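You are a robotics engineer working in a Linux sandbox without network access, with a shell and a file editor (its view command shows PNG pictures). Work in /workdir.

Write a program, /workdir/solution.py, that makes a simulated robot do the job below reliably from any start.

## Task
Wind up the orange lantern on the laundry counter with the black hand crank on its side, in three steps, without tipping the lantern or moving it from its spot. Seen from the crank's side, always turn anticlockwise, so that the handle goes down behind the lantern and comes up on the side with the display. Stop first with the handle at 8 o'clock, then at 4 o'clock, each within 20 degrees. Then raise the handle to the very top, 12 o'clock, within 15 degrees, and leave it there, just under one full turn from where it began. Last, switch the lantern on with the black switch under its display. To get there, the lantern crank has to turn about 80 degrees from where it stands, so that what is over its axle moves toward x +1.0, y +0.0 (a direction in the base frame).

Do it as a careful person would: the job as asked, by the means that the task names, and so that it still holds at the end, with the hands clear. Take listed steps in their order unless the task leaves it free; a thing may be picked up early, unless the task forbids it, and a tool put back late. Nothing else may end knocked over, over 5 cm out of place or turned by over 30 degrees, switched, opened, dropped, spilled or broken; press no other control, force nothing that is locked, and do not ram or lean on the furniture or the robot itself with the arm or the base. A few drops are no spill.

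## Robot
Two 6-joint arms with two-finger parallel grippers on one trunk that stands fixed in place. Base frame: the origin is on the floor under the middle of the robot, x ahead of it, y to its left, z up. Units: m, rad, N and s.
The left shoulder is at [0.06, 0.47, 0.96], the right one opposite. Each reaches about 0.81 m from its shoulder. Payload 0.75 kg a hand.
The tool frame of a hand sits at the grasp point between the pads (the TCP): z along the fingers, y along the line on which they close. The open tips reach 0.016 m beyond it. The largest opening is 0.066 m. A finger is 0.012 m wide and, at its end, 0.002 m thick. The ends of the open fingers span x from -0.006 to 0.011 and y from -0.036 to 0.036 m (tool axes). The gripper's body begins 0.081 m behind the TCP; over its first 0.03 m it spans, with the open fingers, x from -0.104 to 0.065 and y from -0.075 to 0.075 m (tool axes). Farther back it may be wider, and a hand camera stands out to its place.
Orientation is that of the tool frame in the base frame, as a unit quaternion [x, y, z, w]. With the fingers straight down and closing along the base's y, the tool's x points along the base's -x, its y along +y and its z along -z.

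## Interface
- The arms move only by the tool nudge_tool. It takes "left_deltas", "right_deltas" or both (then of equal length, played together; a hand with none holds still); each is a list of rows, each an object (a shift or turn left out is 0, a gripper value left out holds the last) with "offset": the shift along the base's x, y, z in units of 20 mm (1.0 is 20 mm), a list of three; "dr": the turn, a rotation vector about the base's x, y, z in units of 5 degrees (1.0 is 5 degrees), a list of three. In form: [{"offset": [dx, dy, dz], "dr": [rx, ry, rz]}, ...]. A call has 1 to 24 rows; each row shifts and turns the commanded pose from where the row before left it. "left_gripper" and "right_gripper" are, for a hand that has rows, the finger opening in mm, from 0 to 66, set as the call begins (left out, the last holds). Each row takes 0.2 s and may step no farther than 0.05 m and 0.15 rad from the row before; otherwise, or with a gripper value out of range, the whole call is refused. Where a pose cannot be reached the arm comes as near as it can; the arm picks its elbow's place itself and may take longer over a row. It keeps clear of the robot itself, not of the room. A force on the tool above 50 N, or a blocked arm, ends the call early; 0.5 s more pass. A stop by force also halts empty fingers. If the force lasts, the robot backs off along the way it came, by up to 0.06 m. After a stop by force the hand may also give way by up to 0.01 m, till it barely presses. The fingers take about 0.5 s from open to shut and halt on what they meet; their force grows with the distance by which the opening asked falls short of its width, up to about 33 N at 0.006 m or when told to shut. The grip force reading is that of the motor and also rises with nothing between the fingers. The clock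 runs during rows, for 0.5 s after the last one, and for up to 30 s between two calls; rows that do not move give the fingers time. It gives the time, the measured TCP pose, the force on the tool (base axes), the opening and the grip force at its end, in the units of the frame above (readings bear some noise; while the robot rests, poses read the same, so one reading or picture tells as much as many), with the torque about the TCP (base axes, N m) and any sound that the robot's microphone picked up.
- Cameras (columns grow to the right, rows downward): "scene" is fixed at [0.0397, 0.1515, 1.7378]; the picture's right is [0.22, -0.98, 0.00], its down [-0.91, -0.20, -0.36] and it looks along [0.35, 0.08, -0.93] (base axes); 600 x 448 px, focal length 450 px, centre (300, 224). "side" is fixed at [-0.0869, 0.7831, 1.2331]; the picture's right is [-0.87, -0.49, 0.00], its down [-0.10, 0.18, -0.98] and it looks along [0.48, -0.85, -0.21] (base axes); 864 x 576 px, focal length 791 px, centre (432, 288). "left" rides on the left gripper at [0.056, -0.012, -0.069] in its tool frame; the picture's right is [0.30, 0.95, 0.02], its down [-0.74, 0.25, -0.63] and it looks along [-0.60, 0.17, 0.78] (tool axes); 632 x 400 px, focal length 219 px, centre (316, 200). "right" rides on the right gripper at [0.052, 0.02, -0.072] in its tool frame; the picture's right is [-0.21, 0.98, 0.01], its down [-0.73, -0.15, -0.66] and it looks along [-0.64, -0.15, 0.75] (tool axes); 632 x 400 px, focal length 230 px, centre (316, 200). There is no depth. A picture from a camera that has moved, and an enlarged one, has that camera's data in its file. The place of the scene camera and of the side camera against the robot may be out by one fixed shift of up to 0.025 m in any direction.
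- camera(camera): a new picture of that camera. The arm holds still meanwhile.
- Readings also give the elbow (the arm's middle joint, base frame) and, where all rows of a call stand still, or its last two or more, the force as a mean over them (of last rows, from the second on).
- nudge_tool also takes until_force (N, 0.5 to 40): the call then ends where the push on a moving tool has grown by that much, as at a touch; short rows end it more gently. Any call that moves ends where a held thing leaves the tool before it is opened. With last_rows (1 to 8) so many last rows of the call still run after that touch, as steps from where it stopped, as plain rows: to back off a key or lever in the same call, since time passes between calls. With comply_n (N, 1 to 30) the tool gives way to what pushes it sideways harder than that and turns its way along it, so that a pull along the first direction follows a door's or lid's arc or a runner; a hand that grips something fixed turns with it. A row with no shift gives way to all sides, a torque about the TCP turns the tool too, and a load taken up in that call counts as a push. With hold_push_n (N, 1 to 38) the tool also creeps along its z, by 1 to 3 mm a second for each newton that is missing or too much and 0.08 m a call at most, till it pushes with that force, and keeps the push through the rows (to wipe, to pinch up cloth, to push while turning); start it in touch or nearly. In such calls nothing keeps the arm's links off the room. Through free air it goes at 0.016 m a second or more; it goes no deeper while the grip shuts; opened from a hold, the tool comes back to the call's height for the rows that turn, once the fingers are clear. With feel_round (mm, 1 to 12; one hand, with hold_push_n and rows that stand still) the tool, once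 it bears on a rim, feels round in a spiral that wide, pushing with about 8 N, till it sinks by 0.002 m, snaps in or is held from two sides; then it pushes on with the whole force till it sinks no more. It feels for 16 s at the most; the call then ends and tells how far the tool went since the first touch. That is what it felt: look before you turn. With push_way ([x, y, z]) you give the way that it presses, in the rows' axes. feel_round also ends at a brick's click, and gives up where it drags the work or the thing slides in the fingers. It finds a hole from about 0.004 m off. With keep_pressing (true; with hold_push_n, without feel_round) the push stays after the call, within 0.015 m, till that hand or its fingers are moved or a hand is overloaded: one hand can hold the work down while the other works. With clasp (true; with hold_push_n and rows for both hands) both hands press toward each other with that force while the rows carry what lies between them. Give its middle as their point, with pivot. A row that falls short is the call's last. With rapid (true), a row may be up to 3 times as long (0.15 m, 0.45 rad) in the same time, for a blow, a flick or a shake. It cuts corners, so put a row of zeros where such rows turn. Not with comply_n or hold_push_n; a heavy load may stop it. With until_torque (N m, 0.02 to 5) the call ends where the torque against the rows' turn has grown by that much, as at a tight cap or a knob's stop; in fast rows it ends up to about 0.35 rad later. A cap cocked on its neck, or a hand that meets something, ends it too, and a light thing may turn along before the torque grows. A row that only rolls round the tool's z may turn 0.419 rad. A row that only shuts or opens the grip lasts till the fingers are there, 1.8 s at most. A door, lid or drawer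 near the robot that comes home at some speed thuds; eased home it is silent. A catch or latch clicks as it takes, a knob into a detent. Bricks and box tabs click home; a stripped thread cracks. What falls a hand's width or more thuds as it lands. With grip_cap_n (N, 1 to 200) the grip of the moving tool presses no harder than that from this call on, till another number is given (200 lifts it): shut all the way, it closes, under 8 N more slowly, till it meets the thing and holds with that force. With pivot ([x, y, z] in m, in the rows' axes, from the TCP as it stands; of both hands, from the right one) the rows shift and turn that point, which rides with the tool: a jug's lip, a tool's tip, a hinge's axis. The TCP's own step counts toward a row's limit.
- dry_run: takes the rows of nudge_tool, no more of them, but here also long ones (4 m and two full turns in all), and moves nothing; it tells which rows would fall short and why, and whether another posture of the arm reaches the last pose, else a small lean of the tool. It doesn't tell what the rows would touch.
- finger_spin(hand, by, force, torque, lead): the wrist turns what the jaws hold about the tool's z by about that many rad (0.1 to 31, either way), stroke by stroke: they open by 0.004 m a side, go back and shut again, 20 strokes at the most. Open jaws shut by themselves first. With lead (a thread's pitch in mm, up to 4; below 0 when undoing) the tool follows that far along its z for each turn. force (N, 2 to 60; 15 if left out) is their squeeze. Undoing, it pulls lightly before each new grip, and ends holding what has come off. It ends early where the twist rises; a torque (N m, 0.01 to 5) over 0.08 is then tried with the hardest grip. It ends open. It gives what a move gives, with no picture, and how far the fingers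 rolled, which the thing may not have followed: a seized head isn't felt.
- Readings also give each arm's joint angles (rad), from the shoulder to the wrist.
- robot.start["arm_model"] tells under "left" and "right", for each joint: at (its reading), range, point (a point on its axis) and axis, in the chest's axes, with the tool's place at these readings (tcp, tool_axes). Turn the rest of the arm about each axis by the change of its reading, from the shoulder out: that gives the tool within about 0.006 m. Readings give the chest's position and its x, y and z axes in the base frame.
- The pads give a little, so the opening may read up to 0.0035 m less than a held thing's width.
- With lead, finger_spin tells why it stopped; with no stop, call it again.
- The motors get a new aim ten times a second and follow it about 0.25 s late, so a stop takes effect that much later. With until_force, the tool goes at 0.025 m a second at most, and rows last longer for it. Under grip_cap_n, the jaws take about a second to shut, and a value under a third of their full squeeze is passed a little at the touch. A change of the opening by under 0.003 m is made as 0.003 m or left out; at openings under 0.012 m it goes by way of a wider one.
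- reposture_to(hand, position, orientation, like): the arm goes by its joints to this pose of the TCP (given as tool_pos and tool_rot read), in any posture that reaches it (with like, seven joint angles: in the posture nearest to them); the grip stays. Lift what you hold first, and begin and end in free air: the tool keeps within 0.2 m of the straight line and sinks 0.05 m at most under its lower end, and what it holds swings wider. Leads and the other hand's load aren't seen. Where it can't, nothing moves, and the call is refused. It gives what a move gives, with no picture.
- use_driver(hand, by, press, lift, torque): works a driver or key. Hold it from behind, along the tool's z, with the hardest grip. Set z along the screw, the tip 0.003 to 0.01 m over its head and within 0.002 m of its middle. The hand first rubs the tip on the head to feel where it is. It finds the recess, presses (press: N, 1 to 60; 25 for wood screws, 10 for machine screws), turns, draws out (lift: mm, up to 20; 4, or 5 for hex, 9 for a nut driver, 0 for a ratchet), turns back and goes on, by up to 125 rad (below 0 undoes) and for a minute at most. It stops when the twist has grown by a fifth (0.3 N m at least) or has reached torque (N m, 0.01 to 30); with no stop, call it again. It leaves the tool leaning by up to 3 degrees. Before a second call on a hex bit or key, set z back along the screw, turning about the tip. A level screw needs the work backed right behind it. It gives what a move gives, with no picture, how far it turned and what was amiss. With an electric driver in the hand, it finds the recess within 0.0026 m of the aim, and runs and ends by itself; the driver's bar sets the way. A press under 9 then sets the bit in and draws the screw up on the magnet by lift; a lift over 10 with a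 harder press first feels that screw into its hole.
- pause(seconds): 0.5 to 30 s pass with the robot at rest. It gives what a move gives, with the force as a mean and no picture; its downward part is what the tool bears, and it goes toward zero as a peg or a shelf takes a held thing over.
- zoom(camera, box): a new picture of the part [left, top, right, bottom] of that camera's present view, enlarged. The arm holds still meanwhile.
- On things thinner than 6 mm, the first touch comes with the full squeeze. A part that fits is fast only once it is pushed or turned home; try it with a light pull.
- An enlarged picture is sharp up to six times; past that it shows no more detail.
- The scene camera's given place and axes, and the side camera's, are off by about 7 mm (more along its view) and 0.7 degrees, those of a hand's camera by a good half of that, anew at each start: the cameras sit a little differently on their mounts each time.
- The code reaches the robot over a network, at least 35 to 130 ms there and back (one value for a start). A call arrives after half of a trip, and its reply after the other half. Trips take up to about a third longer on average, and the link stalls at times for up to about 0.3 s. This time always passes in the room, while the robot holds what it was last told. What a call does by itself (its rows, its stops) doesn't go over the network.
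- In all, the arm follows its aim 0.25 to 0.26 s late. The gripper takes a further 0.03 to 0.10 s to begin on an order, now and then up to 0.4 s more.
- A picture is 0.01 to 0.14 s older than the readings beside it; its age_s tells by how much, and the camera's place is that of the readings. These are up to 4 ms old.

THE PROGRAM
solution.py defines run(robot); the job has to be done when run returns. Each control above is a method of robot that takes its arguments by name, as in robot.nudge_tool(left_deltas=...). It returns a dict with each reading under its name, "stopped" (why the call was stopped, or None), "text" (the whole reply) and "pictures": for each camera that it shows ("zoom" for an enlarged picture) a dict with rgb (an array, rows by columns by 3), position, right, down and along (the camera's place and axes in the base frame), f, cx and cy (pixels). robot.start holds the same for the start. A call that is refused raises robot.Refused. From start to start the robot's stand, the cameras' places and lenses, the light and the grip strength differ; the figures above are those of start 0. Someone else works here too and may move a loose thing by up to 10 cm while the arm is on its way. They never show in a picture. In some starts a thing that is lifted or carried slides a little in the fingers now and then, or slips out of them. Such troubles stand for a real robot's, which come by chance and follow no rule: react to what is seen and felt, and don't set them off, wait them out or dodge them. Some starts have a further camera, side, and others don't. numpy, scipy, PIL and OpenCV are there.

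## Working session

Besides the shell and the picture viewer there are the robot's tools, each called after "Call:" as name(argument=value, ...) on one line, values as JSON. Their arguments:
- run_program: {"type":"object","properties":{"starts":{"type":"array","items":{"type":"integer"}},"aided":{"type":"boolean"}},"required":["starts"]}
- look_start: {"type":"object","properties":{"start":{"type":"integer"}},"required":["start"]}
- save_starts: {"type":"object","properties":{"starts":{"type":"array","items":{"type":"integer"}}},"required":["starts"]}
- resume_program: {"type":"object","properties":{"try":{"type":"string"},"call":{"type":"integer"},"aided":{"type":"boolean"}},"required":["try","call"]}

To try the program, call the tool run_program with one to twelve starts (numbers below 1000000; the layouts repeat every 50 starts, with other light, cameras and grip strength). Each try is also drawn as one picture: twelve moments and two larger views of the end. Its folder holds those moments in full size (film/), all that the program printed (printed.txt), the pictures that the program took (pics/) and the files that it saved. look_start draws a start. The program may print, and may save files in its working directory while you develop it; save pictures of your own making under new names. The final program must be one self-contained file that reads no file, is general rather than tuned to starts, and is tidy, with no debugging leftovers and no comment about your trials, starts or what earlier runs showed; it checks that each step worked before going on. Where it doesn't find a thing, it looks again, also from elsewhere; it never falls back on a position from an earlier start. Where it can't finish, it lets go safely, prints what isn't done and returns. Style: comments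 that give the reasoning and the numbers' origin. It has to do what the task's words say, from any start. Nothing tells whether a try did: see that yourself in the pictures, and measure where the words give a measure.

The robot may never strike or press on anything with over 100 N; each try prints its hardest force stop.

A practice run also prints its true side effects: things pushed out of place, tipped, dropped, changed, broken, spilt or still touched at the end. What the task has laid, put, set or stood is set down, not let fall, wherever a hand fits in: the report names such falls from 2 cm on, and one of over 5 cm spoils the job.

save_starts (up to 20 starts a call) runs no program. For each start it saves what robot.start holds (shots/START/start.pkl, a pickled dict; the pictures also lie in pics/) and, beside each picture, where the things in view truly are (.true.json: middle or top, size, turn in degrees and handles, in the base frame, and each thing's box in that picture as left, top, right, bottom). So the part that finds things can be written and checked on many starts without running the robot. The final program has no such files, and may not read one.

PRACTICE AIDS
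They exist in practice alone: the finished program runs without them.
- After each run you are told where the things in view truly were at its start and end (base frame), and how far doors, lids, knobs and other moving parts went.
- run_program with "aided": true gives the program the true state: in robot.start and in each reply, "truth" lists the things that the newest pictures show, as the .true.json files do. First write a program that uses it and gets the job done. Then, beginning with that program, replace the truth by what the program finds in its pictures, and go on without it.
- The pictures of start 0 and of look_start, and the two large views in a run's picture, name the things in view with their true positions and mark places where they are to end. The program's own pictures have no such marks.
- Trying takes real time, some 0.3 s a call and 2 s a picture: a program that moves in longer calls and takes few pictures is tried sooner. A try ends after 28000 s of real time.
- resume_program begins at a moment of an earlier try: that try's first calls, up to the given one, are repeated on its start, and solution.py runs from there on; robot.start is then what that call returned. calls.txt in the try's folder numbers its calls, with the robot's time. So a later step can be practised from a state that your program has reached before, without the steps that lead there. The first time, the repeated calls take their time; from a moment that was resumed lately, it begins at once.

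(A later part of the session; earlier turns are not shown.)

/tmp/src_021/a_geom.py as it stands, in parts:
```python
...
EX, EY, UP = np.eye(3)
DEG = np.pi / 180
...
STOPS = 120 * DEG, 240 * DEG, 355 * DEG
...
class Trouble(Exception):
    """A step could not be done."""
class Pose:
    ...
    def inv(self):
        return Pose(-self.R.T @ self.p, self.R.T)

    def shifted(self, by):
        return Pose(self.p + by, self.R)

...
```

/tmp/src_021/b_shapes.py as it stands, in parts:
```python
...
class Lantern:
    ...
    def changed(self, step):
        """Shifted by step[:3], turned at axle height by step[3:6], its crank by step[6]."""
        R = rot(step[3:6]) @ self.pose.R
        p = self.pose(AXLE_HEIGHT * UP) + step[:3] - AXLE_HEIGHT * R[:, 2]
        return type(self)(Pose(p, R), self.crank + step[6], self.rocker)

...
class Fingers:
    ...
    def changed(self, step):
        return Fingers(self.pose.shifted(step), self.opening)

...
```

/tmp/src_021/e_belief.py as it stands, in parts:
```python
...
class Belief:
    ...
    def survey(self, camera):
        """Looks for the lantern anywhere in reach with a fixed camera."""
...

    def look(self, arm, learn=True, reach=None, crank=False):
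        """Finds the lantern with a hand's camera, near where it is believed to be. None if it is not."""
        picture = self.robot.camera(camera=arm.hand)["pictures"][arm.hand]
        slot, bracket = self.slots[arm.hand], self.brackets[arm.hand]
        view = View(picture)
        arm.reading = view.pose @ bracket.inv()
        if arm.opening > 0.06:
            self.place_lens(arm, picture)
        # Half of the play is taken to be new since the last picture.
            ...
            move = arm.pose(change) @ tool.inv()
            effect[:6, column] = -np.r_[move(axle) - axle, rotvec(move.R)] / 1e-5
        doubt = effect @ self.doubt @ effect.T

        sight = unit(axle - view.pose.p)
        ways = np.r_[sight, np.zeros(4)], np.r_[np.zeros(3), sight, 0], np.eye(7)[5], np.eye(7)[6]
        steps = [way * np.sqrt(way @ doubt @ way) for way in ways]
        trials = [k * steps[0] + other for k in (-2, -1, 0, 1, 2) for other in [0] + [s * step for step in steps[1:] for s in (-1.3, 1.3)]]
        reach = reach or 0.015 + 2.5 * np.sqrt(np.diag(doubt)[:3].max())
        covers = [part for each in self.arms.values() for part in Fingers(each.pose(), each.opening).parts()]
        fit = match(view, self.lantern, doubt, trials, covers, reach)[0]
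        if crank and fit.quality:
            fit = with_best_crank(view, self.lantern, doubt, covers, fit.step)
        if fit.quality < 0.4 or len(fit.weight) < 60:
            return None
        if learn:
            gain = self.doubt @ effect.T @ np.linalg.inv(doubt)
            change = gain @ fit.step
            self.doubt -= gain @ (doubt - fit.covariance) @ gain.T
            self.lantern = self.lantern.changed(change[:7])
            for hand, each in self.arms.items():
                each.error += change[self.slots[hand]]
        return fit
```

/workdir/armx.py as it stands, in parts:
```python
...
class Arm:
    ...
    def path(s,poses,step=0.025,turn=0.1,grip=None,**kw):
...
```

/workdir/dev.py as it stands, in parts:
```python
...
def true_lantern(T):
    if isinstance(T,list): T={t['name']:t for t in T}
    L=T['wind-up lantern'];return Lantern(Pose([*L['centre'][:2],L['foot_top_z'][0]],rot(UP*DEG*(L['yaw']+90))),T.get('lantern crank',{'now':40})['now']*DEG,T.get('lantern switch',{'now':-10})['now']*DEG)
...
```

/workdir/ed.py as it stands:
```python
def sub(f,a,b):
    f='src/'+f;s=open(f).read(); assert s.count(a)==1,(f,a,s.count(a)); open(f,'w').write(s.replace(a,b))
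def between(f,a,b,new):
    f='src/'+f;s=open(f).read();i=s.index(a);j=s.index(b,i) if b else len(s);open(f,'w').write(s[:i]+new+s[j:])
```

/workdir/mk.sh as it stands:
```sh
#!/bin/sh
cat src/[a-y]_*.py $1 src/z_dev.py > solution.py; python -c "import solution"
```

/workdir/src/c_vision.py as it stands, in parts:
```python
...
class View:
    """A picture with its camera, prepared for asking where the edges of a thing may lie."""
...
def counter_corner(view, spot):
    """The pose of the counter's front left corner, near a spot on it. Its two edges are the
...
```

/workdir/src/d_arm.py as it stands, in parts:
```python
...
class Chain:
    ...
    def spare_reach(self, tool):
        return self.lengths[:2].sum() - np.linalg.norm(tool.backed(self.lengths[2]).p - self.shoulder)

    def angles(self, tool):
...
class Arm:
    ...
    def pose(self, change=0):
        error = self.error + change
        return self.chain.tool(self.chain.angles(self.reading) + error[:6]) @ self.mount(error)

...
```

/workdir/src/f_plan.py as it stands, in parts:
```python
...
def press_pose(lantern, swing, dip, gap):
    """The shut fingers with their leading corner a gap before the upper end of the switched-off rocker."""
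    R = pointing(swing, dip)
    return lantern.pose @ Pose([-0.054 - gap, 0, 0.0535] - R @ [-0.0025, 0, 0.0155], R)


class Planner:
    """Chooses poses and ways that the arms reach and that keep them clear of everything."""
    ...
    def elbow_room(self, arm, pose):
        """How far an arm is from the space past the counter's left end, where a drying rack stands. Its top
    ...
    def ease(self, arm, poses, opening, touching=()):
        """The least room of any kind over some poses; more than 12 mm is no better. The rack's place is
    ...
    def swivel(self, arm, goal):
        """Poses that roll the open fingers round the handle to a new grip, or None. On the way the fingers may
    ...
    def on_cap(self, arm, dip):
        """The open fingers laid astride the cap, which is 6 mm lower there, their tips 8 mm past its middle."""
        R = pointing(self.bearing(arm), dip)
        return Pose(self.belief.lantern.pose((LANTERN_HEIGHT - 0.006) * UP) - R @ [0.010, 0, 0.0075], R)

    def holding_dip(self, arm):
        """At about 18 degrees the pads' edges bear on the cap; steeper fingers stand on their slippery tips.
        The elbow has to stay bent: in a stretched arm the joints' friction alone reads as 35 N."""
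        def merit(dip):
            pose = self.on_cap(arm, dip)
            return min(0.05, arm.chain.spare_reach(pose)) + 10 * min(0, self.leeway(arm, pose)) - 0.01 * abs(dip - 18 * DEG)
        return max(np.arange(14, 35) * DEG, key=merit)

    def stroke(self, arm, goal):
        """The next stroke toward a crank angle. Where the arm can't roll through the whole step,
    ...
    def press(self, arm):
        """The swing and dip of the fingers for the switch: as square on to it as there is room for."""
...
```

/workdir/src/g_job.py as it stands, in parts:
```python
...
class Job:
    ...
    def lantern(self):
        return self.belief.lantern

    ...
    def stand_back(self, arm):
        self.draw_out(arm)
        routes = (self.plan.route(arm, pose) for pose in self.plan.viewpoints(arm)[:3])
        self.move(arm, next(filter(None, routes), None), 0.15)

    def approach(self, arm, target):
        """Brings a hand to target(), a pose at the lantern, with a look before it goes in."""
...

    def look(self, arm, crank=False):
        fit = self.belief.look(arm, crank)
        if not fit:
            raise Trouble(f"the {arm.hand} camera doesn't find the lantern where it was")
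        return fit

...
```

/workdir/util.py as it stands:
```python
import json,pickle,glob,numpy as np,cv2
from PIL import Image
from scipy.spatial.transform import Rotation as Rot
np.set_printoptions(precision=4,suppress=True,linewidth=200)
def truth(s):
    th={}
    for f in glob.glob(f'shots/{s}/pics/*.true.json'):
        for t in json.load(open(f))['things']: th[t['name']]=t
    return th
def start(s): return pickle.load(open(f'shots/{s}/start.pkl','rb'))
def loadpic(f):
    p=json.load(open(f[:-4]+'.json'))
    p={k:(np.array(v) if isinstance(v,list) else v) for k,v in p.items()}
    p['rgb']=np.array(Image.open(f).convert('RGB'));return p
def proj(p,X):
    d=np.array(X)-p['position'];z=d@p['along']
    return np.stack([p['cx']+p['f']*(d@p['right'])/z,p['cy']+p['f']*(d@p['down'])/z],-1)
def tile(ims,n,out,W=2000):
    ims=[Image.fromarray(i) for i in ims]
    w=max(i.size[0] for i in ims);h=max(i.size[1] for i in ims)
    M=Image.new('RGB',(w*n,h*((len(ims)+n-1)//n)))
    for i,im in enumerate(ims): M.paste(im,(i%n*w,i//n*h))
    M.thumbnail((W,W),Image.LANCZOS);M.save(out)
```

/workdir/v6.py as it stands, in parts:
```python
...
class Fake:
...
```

```bash
cd /workdir && cat ed.py t.sh show.py p1.py pp.sh v6.py dev.py; ls; ls runs | tail -20
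```

```text
def sub(f,a,b):
    f='src/'+f;s=open(f).read(); assert s.count(a)==1,(f,a,s.count(a)); open(f,'w').write(s.replace(a,b))
def between(f,a,b,new):
    f='src/'+f;s=open(f).read();i=s.index(a);j=s.index(b,i) if b else len(s);open(f,'w').write(s[:i]+new+s[j:])
#!/bin/sh
# compact stroke trace
python - "$@" <<'P'
import sys,re,glob
L=open(glob.glob(f'runs/{sys.argv[1]}/trace.txt')[0]).read().split('\n')
for i,l in enumerate(L):
    if l.startswith(('STROKE','NOTE','#')): print(l[:200])
    elif 'aimed' in l:
        p=L[i-1];print(re.sub(' +',' ',l.replace('aimed ','').replace('turned','t').replace('rolled','ro').replace('push','P')+' '+p[p.find(' w 0'):].replace('sw -10.0 ','').replace('crank','c')))
P
from util import *
import sys
log=[e for e in pickle.load(open(glob.glob(f'runs/{sys.argv[1]}/log.pkl')[0],'rb')) if 'pic' in e];ims=[]
for i in map(int,sys.argv[2:]):
    e=log[i];im=e['pic']['rgb'];im=(255*np.clip(im/np.percentile(im.max(2),95),0,1)**.7).astype(np.uint8).copy()
    for p,w in zip(e['px'],e['w']): cv2.circle(im,tuple((p*16).astype(int)),12,(0,255,0) if w>0.4 else (0,120,255) if w>0.1 else (255,0,0),-1,cv2.LINE_AA,4)
    cv2.putText(im,str(i),(5,25),0,0.8,(255,0,255),2);ims.append(im)
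tile(ims,min(3,len(ims)),'pics/a.png',1600)
from v6 import *
_r=Planner.route
def route(s,arm,goal,m):
    t=time.time();p=_r(s,arm,goal,m);q=np.array([arm.chain.angles(x) for x in [arm.pose()]+p]);j=abs(np.diff(q,axis=0)).max();k=min(s.elbow_room(arm,x) for x in p)
    if j>.4 or time.time()-t>8 or k<.005: out.append('<j%.1f %.0fs k%.0f>'%(j,time.time()-t,k*1000))
    return p
Planner.route=route
def setup(s):
    r=Fake(s);A={h:Arm(r,h) for h in('left','right')};B=Belief(r,A);B.survey('scene');c=counter_corner(View(r.start['pictures']['scene']),B.lantern.pose.p);T=true_lantern(truth(s));c=c.shifted(T.pose.p-B.lantern.pose.p);B.lantern=T;return r,A,B,Planner(B,c)
if __name__=='__main__':
  for s in (map(int,sys.argv[1:]) if sys.argv[1:] else range(30)):
    r,A,B,P=setup(s);t=time.time();out=[s,int(truth(s)['wind-up lantern']['yaw'])];L=A['left']
    try:
        for h in A:
            V=P.viewpoints(A[h]);c=P.elbow_room(A[h],A[h].pose());p=P.route(A[h],V[0],0.03);A[h].reading=V[0]
            if h=='left': out.append('k%.0f v%d'%(c*1000,len(V)))
        d=P.holding_dip(A['right']);g=P.on_cap(A['right'],d);P.route(A['right'],g.shifted(0.02*UP).backed(0.03),0.02);A['right'].reading=g;r.start['left_opening']=0.04
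        for goal in STOPS:
            while B.lantern.crank<goal-.01:
                k=P.stroke(L,goal);n=len(P.route(L,k.pose(B.lantern),0.015))
                L.reading=k.pose(B.lantern,k.span);B.lantern.crank+=k.span;out.append('%.0f/%.0f:%.0fe%.0f'%(k.slant/DEG,k.roll/DEG,k.span/DEG,k.ease*1000)+('' if n<30 else '*%d'%n))
            out.append('|')
        a=P.press(L);g=press_pose(B.lantern,*a,0.04);out.append('sw %.0f %.0f e%.0f'%(a[0]/DEG,a[1]/DEG,1000*P.ease(L,[g,press_pose(B.lantern,*a,0.02)],0)));out.append(len(P.route(L,g,0.015)))
    except (Trouble,IndexError) as e: out.append(e)
    print(*out,'%.0fs'%(time.time()-t),flush=True)
python p1.py $(seq 0 14) > /tmp/a.txt & python p1.py $(seq 15 29) > /tmp/b.txt; wait; cat /tmp/a.txt /tmp/b.txt | sort -k2,2n
from dev import *
class Fake:
    def __init__(s,n): s.start=start(n)
    def camera(s,camera): return s.start
    def zoom(s,camera,box):
        p=dict(s.start['pictures'][camera]);k=p['rgb'].shape[1]/(box[2]-box[0])
        p['rgb']=cv2.resize(p['rgb'][box[1]:box[3],box[0]:box[2]],None,fx=k,fy=k,interpolation=cv2.INTER_CUBIC);p['f']*=k;p['cx']=(p['cx']-box[0])*k;p['cy']=(p['cy']-box[1])*k
        return {'pictures':{'zoom':p}}
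if __name__=='__main__':
  import dev
  m0=dev.match;last=[]
  def m(*a,**k): r=m0(*a,**k);last.append(r);return r
  dev.match=m
  for s in range(30):
    r=Fake(s);t=time.time();B=Belief(r,{h:Arm(r,h) for h in('left','right')});last.clear();f=B.survey('scene');L=true_lantern(truth(s))
    d=lambda f:'%s %.0f q%.2f s%.0f'%(((f.thing.pose.p-L.pose.p)*1000).round(),rotvec(f.thing.pose.R@L.pose.R.T)[2]/DEG,f.quality,f.score)
    print(s,d(last[0][0]),'|',d(last[1][0]),'%.0f %.1fs'%(last[1][0].thing.crank/DEG,time.time()-t),len(last))
from util import *
import time,sys
for f in sorted(glob.glob('src/[a-y]_*.py')): exec(compile(open(f).read(),f,'exec'))
def true_lantern(T):
    if isinstance(T,list): T={t['name']:t for t in T}
    L=T['wind-up lantern'];return Lantern(Pose([*L['centre'][:2],L['foot_top_z'][0]],rot(UP*DEG*(L['yaw']+90))),T.get('lantern crank',{'now':40})['now']*DEG,T.get('lantern switch',{'now':-10})['now']*DEG)
def toolpose(o,h): return Pose(o[h+'_tool_pos'],Rot.from_quat(o[h+'_tool_rot']).as_matrix())
def draw(fit,k=1.5,gamma=0.7):
    o=fit.outline;im=cv2.resize((255*np.clip(o.view.rgb*0.85,0,1)**gamma).astype(np.uint8),None,fx=k,fy=k)
    for p,w in zip(o.pixels,fit.weight):
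        cv2.circle(im,tuple((((p+.5)*k-.5)*16).astype(int)),14,(0,255,0) if w>0.4 else (0,120,255) if w>0.1 else (255,0,0),-1,cv2.LINE_AA,4)
    return im
armx.py
c1.py
c2.py
c3.py
c4.py
c5.py
c6.py
c7.py
c8.py
c9.py
dev.py
e1.py
e2.py
e3.py
e4.py
ed.py
exp1.py
exp2.py
exp3.py
exp4.py
exp5.py
exp6.py
exp7.py
exp_head.py
exp_head2.py
f1.py
f2.py
f3.py
f4.py
f5.py
f6.py
f7.py
kin.py
mk.sh
mont.py
p1.py
p2.py
p3.py
p4.py
p5.py
p6.py
pics
pp.sh
r1.py
r2.py
r3.py
r4.py
room.py
runs
shots
show.py
solution.py
src
start0
summ.py
t.sh
util.py
v0.py
v1.py
v10.py
v2.py
v3.py
v4.py
v5.py
v6.py
v7.py
v8.py
v9.py
x1.py
x2.py
015_start3
016_start3
017_start1
017_start19
017_start3
018_start13
018_start3
018_start6
019_start3
020_start1
021_start1
021_start3
021_start6
022_start1
023_start1
024_start1
025_start1
026_start1
027_start1
027_start3
```

```bash
cd /workdir && python - <<'E'
from ed import *
sub('e_belief.py',"def look(self, arm, learn=True, reach=None, crank=False):","def look(self, arm, crank=False):")
sub('e_belief.py',"reach = reach or 0.015","reach = 0.015")
between('e_belief.py',"        if learn:\n",None,'''        gain = self.doubt @ effect.T @ np.linalg.inv(doubt)
        change = gain @ fit.step
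        self.doubt -= gain @ (doubt - fit.covariance) @ gain.T
        self.lantern = self.lantern.changed(change[:7])
        for hand, each in self.arms.items():
            each.error += change[self.slots[hand]]
        return fit
''')
E
cat > p1.py <<'E'
from v6 import *
_r=Planner.route
def route(s,arm,goal):
    t=time.time();p=_r(s,arm,goal)
    if not p: out.append('<none %.0fs>'%(time.time()-t));return p
    q=np.array([arm.chain.angles(x) for x in [arm.pose()]+p]);j=abs(np.diff(q,axis=0)).max();k=min(s.elbow_room(arm,x) for x in p)
    if j>.4 or time.time()-t>8 or k<.005: out.append('<j%.1f %.0fs k%.0f>'%(j,time.time()-t,k*1000))
    return p
Planner.route=route
def say(*a): pass
def tr(): return ''
class Sim(Job):
    def move(s,arm,path,speed):
        if not path: raise Trouble('no way '+arm.hand)
        arm.reading=path[-1]
    def look(s,arm,crank=False): pass
def setup(s):
    r=Fake(s);J=Sim(r);B=J.belief;B.survey('scene');c=counter_corner(View(r.start['pictures']['scene']),B.lantern.pose.p);T=true_lantern(truth(s));c=c.shifted(T.pose.p-B.lantern.pose.p);B.lantern=T;J.plan=Planner(B,c);return r,J,B,J.plan
if __name__=='__main__':
  for s in (map(int,sys.argv[1:]) if sys.argv[1:] else range(30)):
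    r,J,B,P=setup(s);t=time.time();out=[s,int(truth(s)['wind-up lantern']['yaw'])];L=J.worker;H=J.holder
    try:
        for a in J.arms: J.stand_back(a)
        d=P.holding_dip(H);J.approach(H,lambda:P.on_cap(H,d).shifted(0.02*UP));H.reading=P.on_cap(H,d);r.start['left_opening']=0.04;out.append('d%.0f/%.0f'%(d/DEG,1000*H.chain.spare_reach(H.reading)))
        for goal in STOPS:
            while B.lantern.crank<goal-.01:
                k=P.stroke(L,goal);p=P.swivel(L,k.pose(B.lantern))
                if not p: J.approach(L,lambda:k.pose(B.lantern))
                L.reading=k.pose(B.lantern,k.span);B.lantern.crank+=k.span;out.append(('' if p else '*')+'%.0f/%.0f:%.0fe%.0f'%(k.slant/DEG,k.roll/DEG,k.span/DEG,k.ease*1000))
            out.append('|')
        a=P.press(L);g=press_pose(B.lantern,*a,0.03);out.append('sw %.0f %.0f e%.0f'%(a[0]/DEG,a[1]/DEG,1000*P.ease(L,[g,press_pose(B.lantern,*a,0.02)],0)));J.approach(L,lambda:g)
        for a in J.arms: J.stand_back(a)
    except (Trouble,IndexError) as e: out.append(e)
    print(*out,'%.0fs'%(time.time()-t),flush=True)
E
./mk.sh && sh pp.sh
```

```text
20 -147 d20/88 *46/58:16e4 42/58:11e8 42/58:11e8 42/58:11e7 42/58:16e4 42/54:16e3 | 42/54:20e5 42/50:20e5 42/46:27e3 42/38:27e3 42/38:27e11 | 42/42:29e11 50/42:29e10 58/46:29e10 58/50:29e8 | sw 0 20 e12 14s
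27 -142 d21/125 *42/58:11e11 42/58:11e12 42/58:11e11 42/58:11e11 42/58:11e12 42/58:11e10 42/54:11e11 | 42/54:20e7 42/46:20e4 42/46:27e3 42/38:27e3 46/42:27e11 | 42/42:29e11 50/46:29e12 54/50:29e12 58/54:29e9 | sw -10 20 e12 17s
13 -141 d24/161 *70/110:20e2 66/102:12e0 70/90:4e1 70/90:4e1 <none 0s> <j0.2 0s k4> *70/74:4e-1 no grip on the handle is within reach 9s
12 -139 d18/76 *38/54:20e10 38/54:20e10 38/54:20e9 38/50:20e10 | 38/50:30e9 42/46:45e3 38/38:45e6 | 30/38:38e9 54/38:38e8 46/50:38e2 | sw -10 20 e12 14s
26 -138 d20/84 *38/54:16e10 38/54:16e11 38/54:16e12 38/54:16e11 38/50:16e10 | 38/50:24e10 38/46:32e6 42/34:32e3 38/30:32e10 | 26/38:38e8 26/42:38e2 26/34:19e7 26/42:19e6 | sw -10 20 e12 17s
17 -137 d19/78 *38/46:40e7 38/42:40e10 | 38/30:40e10 38/22:40e6 38/22:40e10 | 34/22:38e9 26/26:38e8 26/34:38e7 | sw -10 20 e12 16s
6 -126 d18/76 *30/54:27e5 34/54:27e8 38/50:27e10 | 38/50:40e9 38/34:40e4 30/22:40e9 | 26/14:38e6 26/-2:19e9 26/2:19e7 58/46:38e0 | sw 10 20 e12 17s
28 -125 d18/82 *26/54:27e9 34/46:27e10 38/42:27e10 | 38/42:40e10 38/26:40e5 38/18:40e9 | 26/10:38e8 54/30:38e4 58/46:38e6 | sw 0 20 e12 20s
19 -97 d21/114 *38/42:80e9 | 38/18:40e10 38/26:80e5 | 38/2:115e10 | sw 0 20 e12 15s
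5 -96 d22/120 *46/26:80e5 | 42/34:60e3 38/6:60e4 | 42/-2:115e3 | sw 0 20 e12 13s
15 -95 <j0.1 0s k-19> d19/80 *46/26:80e9 | 38/18:40e9 38/22:80e6 | 38/22:115e9 | sw 0 20 e12 13s
1 -94 d20/87 *34/46:80e10 | 38/18:40e10 38/22:80e6 | 34/2:115e10 | sw 0 20 e12 16s
11 -93 d19/91 *46/34:80e8 | 38/10:40e8 38/26:80e5 | 38/2:115e8 | sw 0 20 e12 12s
21 -93 d20/82 *38/46:80e10 | 38/18:40e10 38/26:80e5 | 34/2:115e10 | sw 0 20 e12 13s
29 -92 d20/93 *46/38:80e5 | 42/34:60e3 42/6:60e3 | 42/-2:115e3 | sw 0 20 e12 14s
24 -91 d15/49 *42/38:80e10 | 38/18:40e10 38/30:80e5 | 34/10:115e9 | sw 0 20 e12 14s
3 -91 d19/79 *46/30:80e5 | 42/34:60e3 42/6:60e3 | 42/-2:115e3 | sw 0 20 e12 14s
0 -89 d14/39 *46/26:80e5 | 42/34:60e3 38/2:60e4 | 38/2:115e4 | sw 0 20 e12 13s
9 -89 d21/108 *46/34:40e3 42/22:40e1 | 42/30:60e2 42/6:60e2 | 38/26:58e5 46/34:57e4 | sw 0 20 e12 <j0.2 3s k-1> 18s
14 -87 d19/83 *46/22:80e8 | 38/22:40e10 38/22:80e6 | 38/2:115e9 | sw 0 20 e12 16s
16 -86 d19/86 *46/-50:40e3 62/-22:40e4 | 66/-26:24e10 42/34:48e3 42/18:48e3 | 42/18:58e1 50/30:57e2 | sw 0 20 e12 <j0.2 2s k1> 18s
23 -83 d15/43 *42/18:80e10 | 38/18:40e10 38/22:80e6 | 38/2:115e10 | sw 0 20 e12 17s
10 -51 d23/135 *42/10:80e2 | 46/-10:30e8 46/-10:30e1 42/-14:30e3 42/-22:30e5 | *42/14:115e1 | sw -40 20 e12 20s
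22 -46 d20/106 *38/14:80e5 | 46/-10:30e8 46/-10:30e1 42/-14:30e2 42/-22:30e5 | 38/-30:58e10 46/-46:57e11 | sw -50 20 e6 17s
8 -45 d22/129 *38/106:80e10 | 34/50:40e9 34/38:40e3 42/46:40e5 | 30/66:58e9 30/74:57e9 | sw -40 20 e12 17s
4 -41 d20/88 *38/106:80e10 | 42/58:40e4 34/42:40e2 38/50:40e1 | 26/62:58e8 26/74:57e9 | sw -50 20 e6 16s
18 -40 d19/93 *38/106:80e10 | 38/50:30e9 42/42:30e4 42/38:30e2 34/38:30e8 | 26/58:58e7 26/74:57e9 | sw -50 20 e5 14s
2 -37 d18/67 *38/106:80e10 | 34/50:40e9 38/46:40e2 34/42:40e5 | 26/58:58e9 26/70:57e9 | sw -50 20 e4 14s
7 -36 d18/66 *34/102:80e10 | 38/54:40e5 42/50:40e2 30/34:40e4 | 26/58:58e5 *46/-46:57e11 | sw -60 20 e-1 20s
25 -35 d16/51 *38/110:80e9 | 34/50:40e6 34/42:40e2 34/42:40e2 | 26/58:58e7 26/110:57e7 | sw -50 20 e-0 16s
```

Call:
run_program(starts=[1,3,6], aided=true)

```text
start 1: the program ran to its end; ended at 203 s after 110 calls; force stops 0; side effects: none; picture: runs/028_start1/film.png
truly, at the start (base frame, m): lantern crank middle [0.506, 0.106, 0.98], turned to 40.0 degrees (shut 0.0, open 360.0); lantern switch middle [0.43, 0.051, 0.919], turned to -10.0 degrees (shut -10.0, open 10.0); wind-up lantern middle [0.48, 0.047, 0.985], turned -94.0 degrees; canvas shoe middle [0.411, -0.297, 0.911], turned -8.0 degrees; hand towel middle [0.571, 0.517, 0.936], its own corners [[0.398, 0.509, 0.818], [0.72, 0.492, 0.807], [0.733, 0.507, 0.839], [0.42, 0.553, 0.819]], 12% lying open; tea towel middle [0.699, 0.421, 1.188], its own corners [[0.555, 0.431, 1.085], [0.826, 0.394, 1.094], [0.838, 0.422, 1.087], [0.567, 0.449, 1.096]], 12% lying open
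truly, at the end (base frame, m): lantern crank middle [0.479, 0.108, 0.988], turned to 351.1 degrees (shut 0.0, open 360.0); lantern switch middle [0.431, 0.05, 0.919], turned to 10.0 degrees (shut -10.0, open 10.0); wind-up lantern middle [0.48, 0.047, 0.985], turned -94.0 degrees; canvas shoe middle [0.411, -0.297, 0.911], turned -8.0 degrees; tea towel middle [0.699, 0.421, 1.188], its own corners [[0.555, 0.431, 1.085], [0.826, 0.394, 1.094], [0.838, 0.422, 1.087], [0.567, 0.449, 1.096]], 12% lying open; hand towel middle [0.571, 0.517, 0.936], its own corners [[0.398, 0.509, 0.818], [0.72, 0.492, 0.807], [0.733, 0.507, 0.839], [0.42, 0.553, 0.819]], 12% lying open; shoe dryer middle [0.685, -0.248, 0.944], turned -95.0 degrees
truly, parts that move: lantern crank turns from 0 (shut) to 360 (open) degrees: 40 at the start, 40 to 351.1 on the way, 351.1 at the end; lantern switch turns from -10 (shut) to 10 (open) degrees: -10 at the start, -10 to 10 on the way, 10 at the end; sewing drawer slides from 0 (shut) to 390 (open) mm: 0 at the start, 0 to 0 on the way, 0 at the end
{'tilt': 0, 'back': 0.1, 'top': 351.1, 'shift': 1, 'yaw': 1.0, 't': 202.7} || crank 351.1 sw 10.0 d[0 0] yaw +0 tilt 0

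start 3: the program ran to its end; ended at 64 s after 42 calls; force stops 0; side effects: none; picture: runs/028_start3/film.png
truly, at the start (base frame, m): lantern crank middle [0.478, 0.138, 0.984], turned to 40.0 degrees (shut 0.0, open 360.0); lantern switch middle [0.406, 0.079, 0.923], turned to -10.0 degrees (shut -10.0, open 10.0); wind-up lantern middle [0.455, 0.078, 0.989], turned -91.0 degrees; canvas shoe middle [0.448, -0.257, 0.915], turned 0.0 degrees; hand towel middle [0.49, 0.571, 0.939], its own corners [[0.32, 0.538, 0.822], [0.641, 0.568, 0.811], [0.652, 0.584, 0.843], [0.336, 0.586, 0.823]], 12% lying open; tea towel middle [0.63, 0.495, 1.192], its own corners [[0.487, 0.484, 1.089], [0.76, 0.486, 1.098], [0.768, 0.516, 1.09], [0.496, 0.504, 1.1]], 12% lying open; shoe dryer button middle [0.552, -0.289, 0.898], slid to -0.0 (shut 0.0, open 0.003)
truly, at the end (base frame, m): lantern crank middle [0.478, 0.138, 0.984], turned to 40.0 degrees (shut 0.0, open 360.0); lantern switch middle [0.406, 0.079, 0.923], turned to -10.0 degrees (shut -10.0, open 10.0); wind-up lantern middle [0.455, 0.078, 0.989], turned -91.0 degrees; canvas shoe middle [0.448, -0.257, 0.915], turned 0.0 degrees; shoe dryer button middle [0.552, -0.289, 0.898], slid to -0.0 (shut 0.0, open 0.003); tea towel middle [0.63, 0.495, 1.192], its own corners [[0.487, 0.484, 1.089], [0.76, 0.486, 1.098], [0.768, 0.516, 1.09], [0.496, 0.504, 1.1]], 12% lying open; hand towel middle [0.49, 0.571, 0.939], its own corners [[0.32, 0.538, 0.822], [0.641, 0.568, 0.811], [0.652, 0.584, 0.843], [0.336, 0.586, 0.823]], 12% lying open; shoe dryer middle [0.713, -0.17, 0.948], turned -87.0 degrees
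truly, parts that move: lantern crank turns from 0 (shut) to 360 (open) degrees: 40 at the start, 40 to 40 on the way, 40 at the end; lantern switch turns from -10 (shut) to 10 (open) degrees: -10 at the start, -10 to -10 on the way, -10 at the end; shoe dryer button slides from 0 (shut) to 3 (open) mm: -0 at the start, -0 to -0 on the way, -0 at the end
Letting go: the right camera doesn't find the lantern where it was
Letting go: the right camera doesn't find the lantern where it was
Letting go: the right camera doesn't find the lantern where it was
Not done
{'tilt': 0, 'back': 0, 'top': 40.0, 'shift': 0, 'yaw': 0, 't': 63.8} || crank 40.0 sw -10.0 d[0 0] yaw +0 tilt 0

start 6: the program ran to its end; ended at 255 s after 144 calls; force stops 0; side effects: none; picture: runs/028_start6/film.png
truly, at the start (base frame, m): lantern crank middle [0.518, 0.116, 0.983], turned to 40.0 degrees (shut 0.0, open 360.0); lantern switch middle [0.425, 0.109, 0.922], turned to -10.0 degrees (shut -10.0, open 10.0); wind-up lantern middle [0.464, 0.08, 0.988], turned -126.0 degrees; canvas shoe middle [0.471, -0.258, 0.914], turned 3.0 degrees; shoe dryer button middle [0.576, -0.285, 0.897], slid to -0.0 (shut 0.0, open 0.003)
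truly, at the end (base frame, m): lantern crank middle [0.5, 0.129, 0.991], turned to 355.3 degrees (shut 0.0, open 360.0); lantern switch middle [0.427, 0.107, 0.923], turned to 10.0 degrees (shut -10.0, open 10.0); wind-up lantern middle [0.467, 0.078, 0.988], turned -126.0 degrees; canvas shoe middle [0.471, -0.258, 0.914], turned 3.0 degrees; shoe dryer button middle [0.576, -0.285, 0.897], slid to -0.0 (shut 0.0, open 0.003); tea towel middle [0.616, 0.503, 1.191], its own corners [[0.476, 0.486, 1.088], [0.746, 0.5, 1.097], [0.752, 0.531, 1.09], [0.482, 0.505, 1.1]], 12% lying open; hand towel middle [0.473, 0.572, 0.939], its own corners [[0.306, 0.531, 0.82], [0.624, 0.574, 0.811], [0.632, 0.591, 0.842], [0.318, 0.58, 0.823]], 12% lying open; shoe dryer middle [0.731, -0.158, 0.947], turned -84.0 degrees
truly, parts that move: lantern crank turns from 0 (shut) to 360 (open) degrees: 40 at the start, 40 to 355.3 on the way, 355.3 at the end; lantern switch turns from -10 (shut) to 10 (open) degrees: -10 at the start, -10 to 10 on the way, 10 at the end; shoe dryer button slides from 0 (shut) to 3 (open) mm: -0 at the start, -0 to -0 on the way, -0 at the end; sewing drawer slides from 0 (shut) to 390 (open) mm: 0 at the start, 0 to 0 on the way, 0 at the end
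{'tilt': 0, 'back': 2.7, 'top': 355.3, 'shift': 3, 'yaw': 1.0, 't': 254.5} || crank 355.3 sw 10.0 d[ 3 -2] yaw +0 tilt 0
```

```bash
cd /workdir && head -30 runs/028_start3/trace.txt | cut -c1-170; grep -c pic runs/028_start3/trace.txt; python show.py 028_start3 4 5 6 7; for s in 1 6; do grep ' pic' runs/028_start$s/trace.txt | awk '{printf "%s %s  ", $3,$4}'; echo; done
```

```text
   pic 0 q0.79 n62 [ 8.  96.4  5.8] [-0.  -0.  -0.7 -0. ] crank 40.0 sup 0.00 0 || crank 40.0 sw -10.0 d[0 0] yaw +0 tilt 0
   pic 1 q0.73 n511 [ 2.8 -0.1 -4.7] [ 0.  -0.2  0.1  0.9] crank 40.9 sup 0.81 73 || crank 40.0 sw -10.0 d[0 0] yaw +0 tilt 0
  5.9 l 16  err [-0.8  0.2  3.5] [-0.5 -0.1  0. ] F [14 -8  7] w 0.066 || crank 40.0 sw -10.0 d[0 0] yaw +0 tilt 0
  9.6 r 15  err [ 0.   0.5 -3.7] [0.1 0.4 0.1] F [12 21  8] w 0.066 || crank 40.0 sw -10.0 d[0 0] yaw +0 tilt 0
   pic 2 q0.75 n62 [ 7.6 96.3  5.3] [-0.  -0.   0.9 -0. ] crank 40.9 sup 0.00 0 || crank 40.0 sw -10.0 d[0 0] yaw +0 tilt 0
   pic 3 q0.73 n511 [ 3.2  0.  -5.2] [ 0.  -0.2 -1.7 -0.2] crank 40.7 sup 0.81 73 || crank 40.0 sw -10.0 d[0 0] yaw +0 tilt 0
   pic 4 q0.72 n339 [ -8.8 -16.   -9.5] [ 1.5  0.2 -1.4 -0.7] crank 40.0 sup 0.76 61 || crank 40.0 sw -10.0 d[0 0] yaw +0 tilt 0
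#   sweep q0.72 crank 40.0 sup 0.76 61 || crank 40.0 sw -10.0 d[0 0] yaw +0 tilt 0
   pic 5 q0.67 n342 [-0.8 -8.2 -6.2] [-2.5 -0.8  1.9  0.1] crank 40.0 sup 0.00 0 || crank 40.0 sw -10.0 d[0 0] yaw +0 tilt 0
 16.9 r 11  err [-1.2 -0.6  1. ] [-0.2 -0.2  0.3] F [-12 -17  -7] w 0.066 || crank 40.0 sw -10.0 d[0 0] yaw +0 tilt 0
   pic 6 q0.00 n0 [ 22.4  -8.8 -30.9] [0. 0. 0. 0.] crank 40.0 sup 0.00 0 || crank 40.0 sw -10.0 d[0 0] yaw +0 tilt 0
# TROUBLE the right camera doesn't find the lantern where it was
 18.6 l 4  err [2.1 3.1 9.2] [-1.9 -0.2  1.9] F [ 0 -1 -5] w 0.066 || crank 40.0 sw -10.0 d[0 0] yaw +0 tilt 0
 20.2 l 5  err [0.3 1.1 1.1] [-0.2 -0.1  0.1] F [-12   8 -11] w 0.066 || crank 40.0 sw -10.0 d[0 0] yaw +0 tilt 0
 21.6 r 4  err [-0.9 -0.4  3.7] [-0.  -0.5  0.4] F [ 8 11  7] w 0.066 || crank 40.0 sw -10.0 d[0 0] yaw +0 tilt 0
 24.5 r 11  err [0.6 0.2 1. ] [-0.1 -0.5  0.3] F [12 16  5] w 0.066 || crank 40.0 sw -10.0 d[0 0] yaw +0 tilt 0
   pic 7 q0.75 n62 [ 7.5 96.3  5.2] [-0.  -0.  -1.3 -0. ] crank 40.0 sup 0.00 0 || crank 40.0 sw -10.0 d[0 0] yaw +0 tilt 0
   pic 8 q0.73 n511 [ 3.3  0.  -5.4] [ 0.  -0.2  0.6  0.7] crank 40.7 sup 0.80 73 || crank 40.0 sw -10.0 d[0 0] yaw +0 tilt 0
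 27.6 l 5  err [-1.1  1.2 -1. ] [ 0.3 -0.  -0.1] F [13 -9  7] w 0.066 || crank 40.0 sw -10.0 d[0 0] yaw +0 tilt 0
 29.2 r 5  err [ 1.2 -0.8  1. ] [ 0.  -0.2  0.1] F [-12 -20 -12] w 0.066 || crank 40.0 sw -10.0 d[0 0] yaw +0 tilt 0
   pic 9 q0.76 n62 [ 7.6 96.4  5.1] [-0.  -0.   0.1 -0. ] crank 40.7 sup 0.00 0 || crank 40.0 sw -10.0 d[0 0] yaw +0 tilt 0
   pic 10 q0.73 n511 [ 3.1 -0.  -5.1] [ 0.  -0.2 -0.8 -0. ] crank 40.7 sup 0.81 73 || crank 40.0 sw -10.0 d[0 0] yaw +0 tilt 0
   pic 11 q0.72 n341 [  0.2 -15.2   0.3] [ 0.  -0.   0.5 -0.6] crank 40.2 sup 0.75 61 || crank 40.0 sw -10.0 d[0 0] yaw +0 tilt 0
#   sweep q0.72 crank 40.2 sup 0.75 61 || crank 40.0 sw -10.0 d[0 0] yaw +0 tilt 0
   pic 12 q0.69 n348 [-1.5  0.9  0. ] [ 0.  -0.1  0.2 -0.1] crank 40.1 sup 0.00 0 || crank 40.0 sw -10.0 d[0 0] yaw +0 tilt 0
 36.4 r 11  err [-0.   1.5  0.5] [0.2 0.1 0.2] F [-9 -8 -1] w 0.066 || crank 40.0 sw -10.0 d[0 0] yaw +0 tilt 0
   pic 13 q0.00 n0 [ 20.8  -8.  -28.9] [0. 0. 0. 0.] crank 40.1 sup 0.00 0 || crank 40.0 sw -10.0 d[0 0] yaw +0 tilt 0
# TROUBLE the right camera doesn't find the lantern where it was
 38.0 l 4  err [-1.6  2.9 -1.3] [ 0.2  0.  -0.2] F [-2  2 -6] w 0.066 || crank 40.0 sw -10.0 d[0 0] yaw +0 tilt 0
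 39.7 l 5  err [-1.7  1.  -1.1] [-0.   0.4 -0. ] F [-11  10  -7] w 0.066 || crank 40.0 sw -10.0 d[0 0] yaw +0 tilt 0
21
q0.71 n87  q0.73 n425  q0.69 n87  q0.70 n427  q0.70 n358  q0.70 n283  q0.76 n98  q0.75 n232  q0.76 n314  q0.67 n402  q0.70 n337  q0.72 n356  q0.67 n269  q0.69 n304  q0.69 n216  q0.67 n432  q0.59 n335  q0.79 n342  q0.78 n398  q0.76 n198  q0.77 n394  
q0.77 n96  q0.60 n319  q0.73 n96  q0.58 n320  q0.67 n339  q0.71 n265  q0.85 n97  q0.75 n242  q0.72 n285  q0.67 n422  q0.68 n493  q0.65 n379  q0.69 n390  q0.66 n340  q0.70 n368  q0.64 n307  q0.66 n348  q0.66 n273  q0.67 n325  q0.58 n317  q0.67 n404  q0.66 n397  q0.65 n463  q0.72 n373  q0.65 n423  q0.72 n400  q0.59 n457  q0.70 n357  q0.73 n413  q0.80 n213  q0.71 n414  
```

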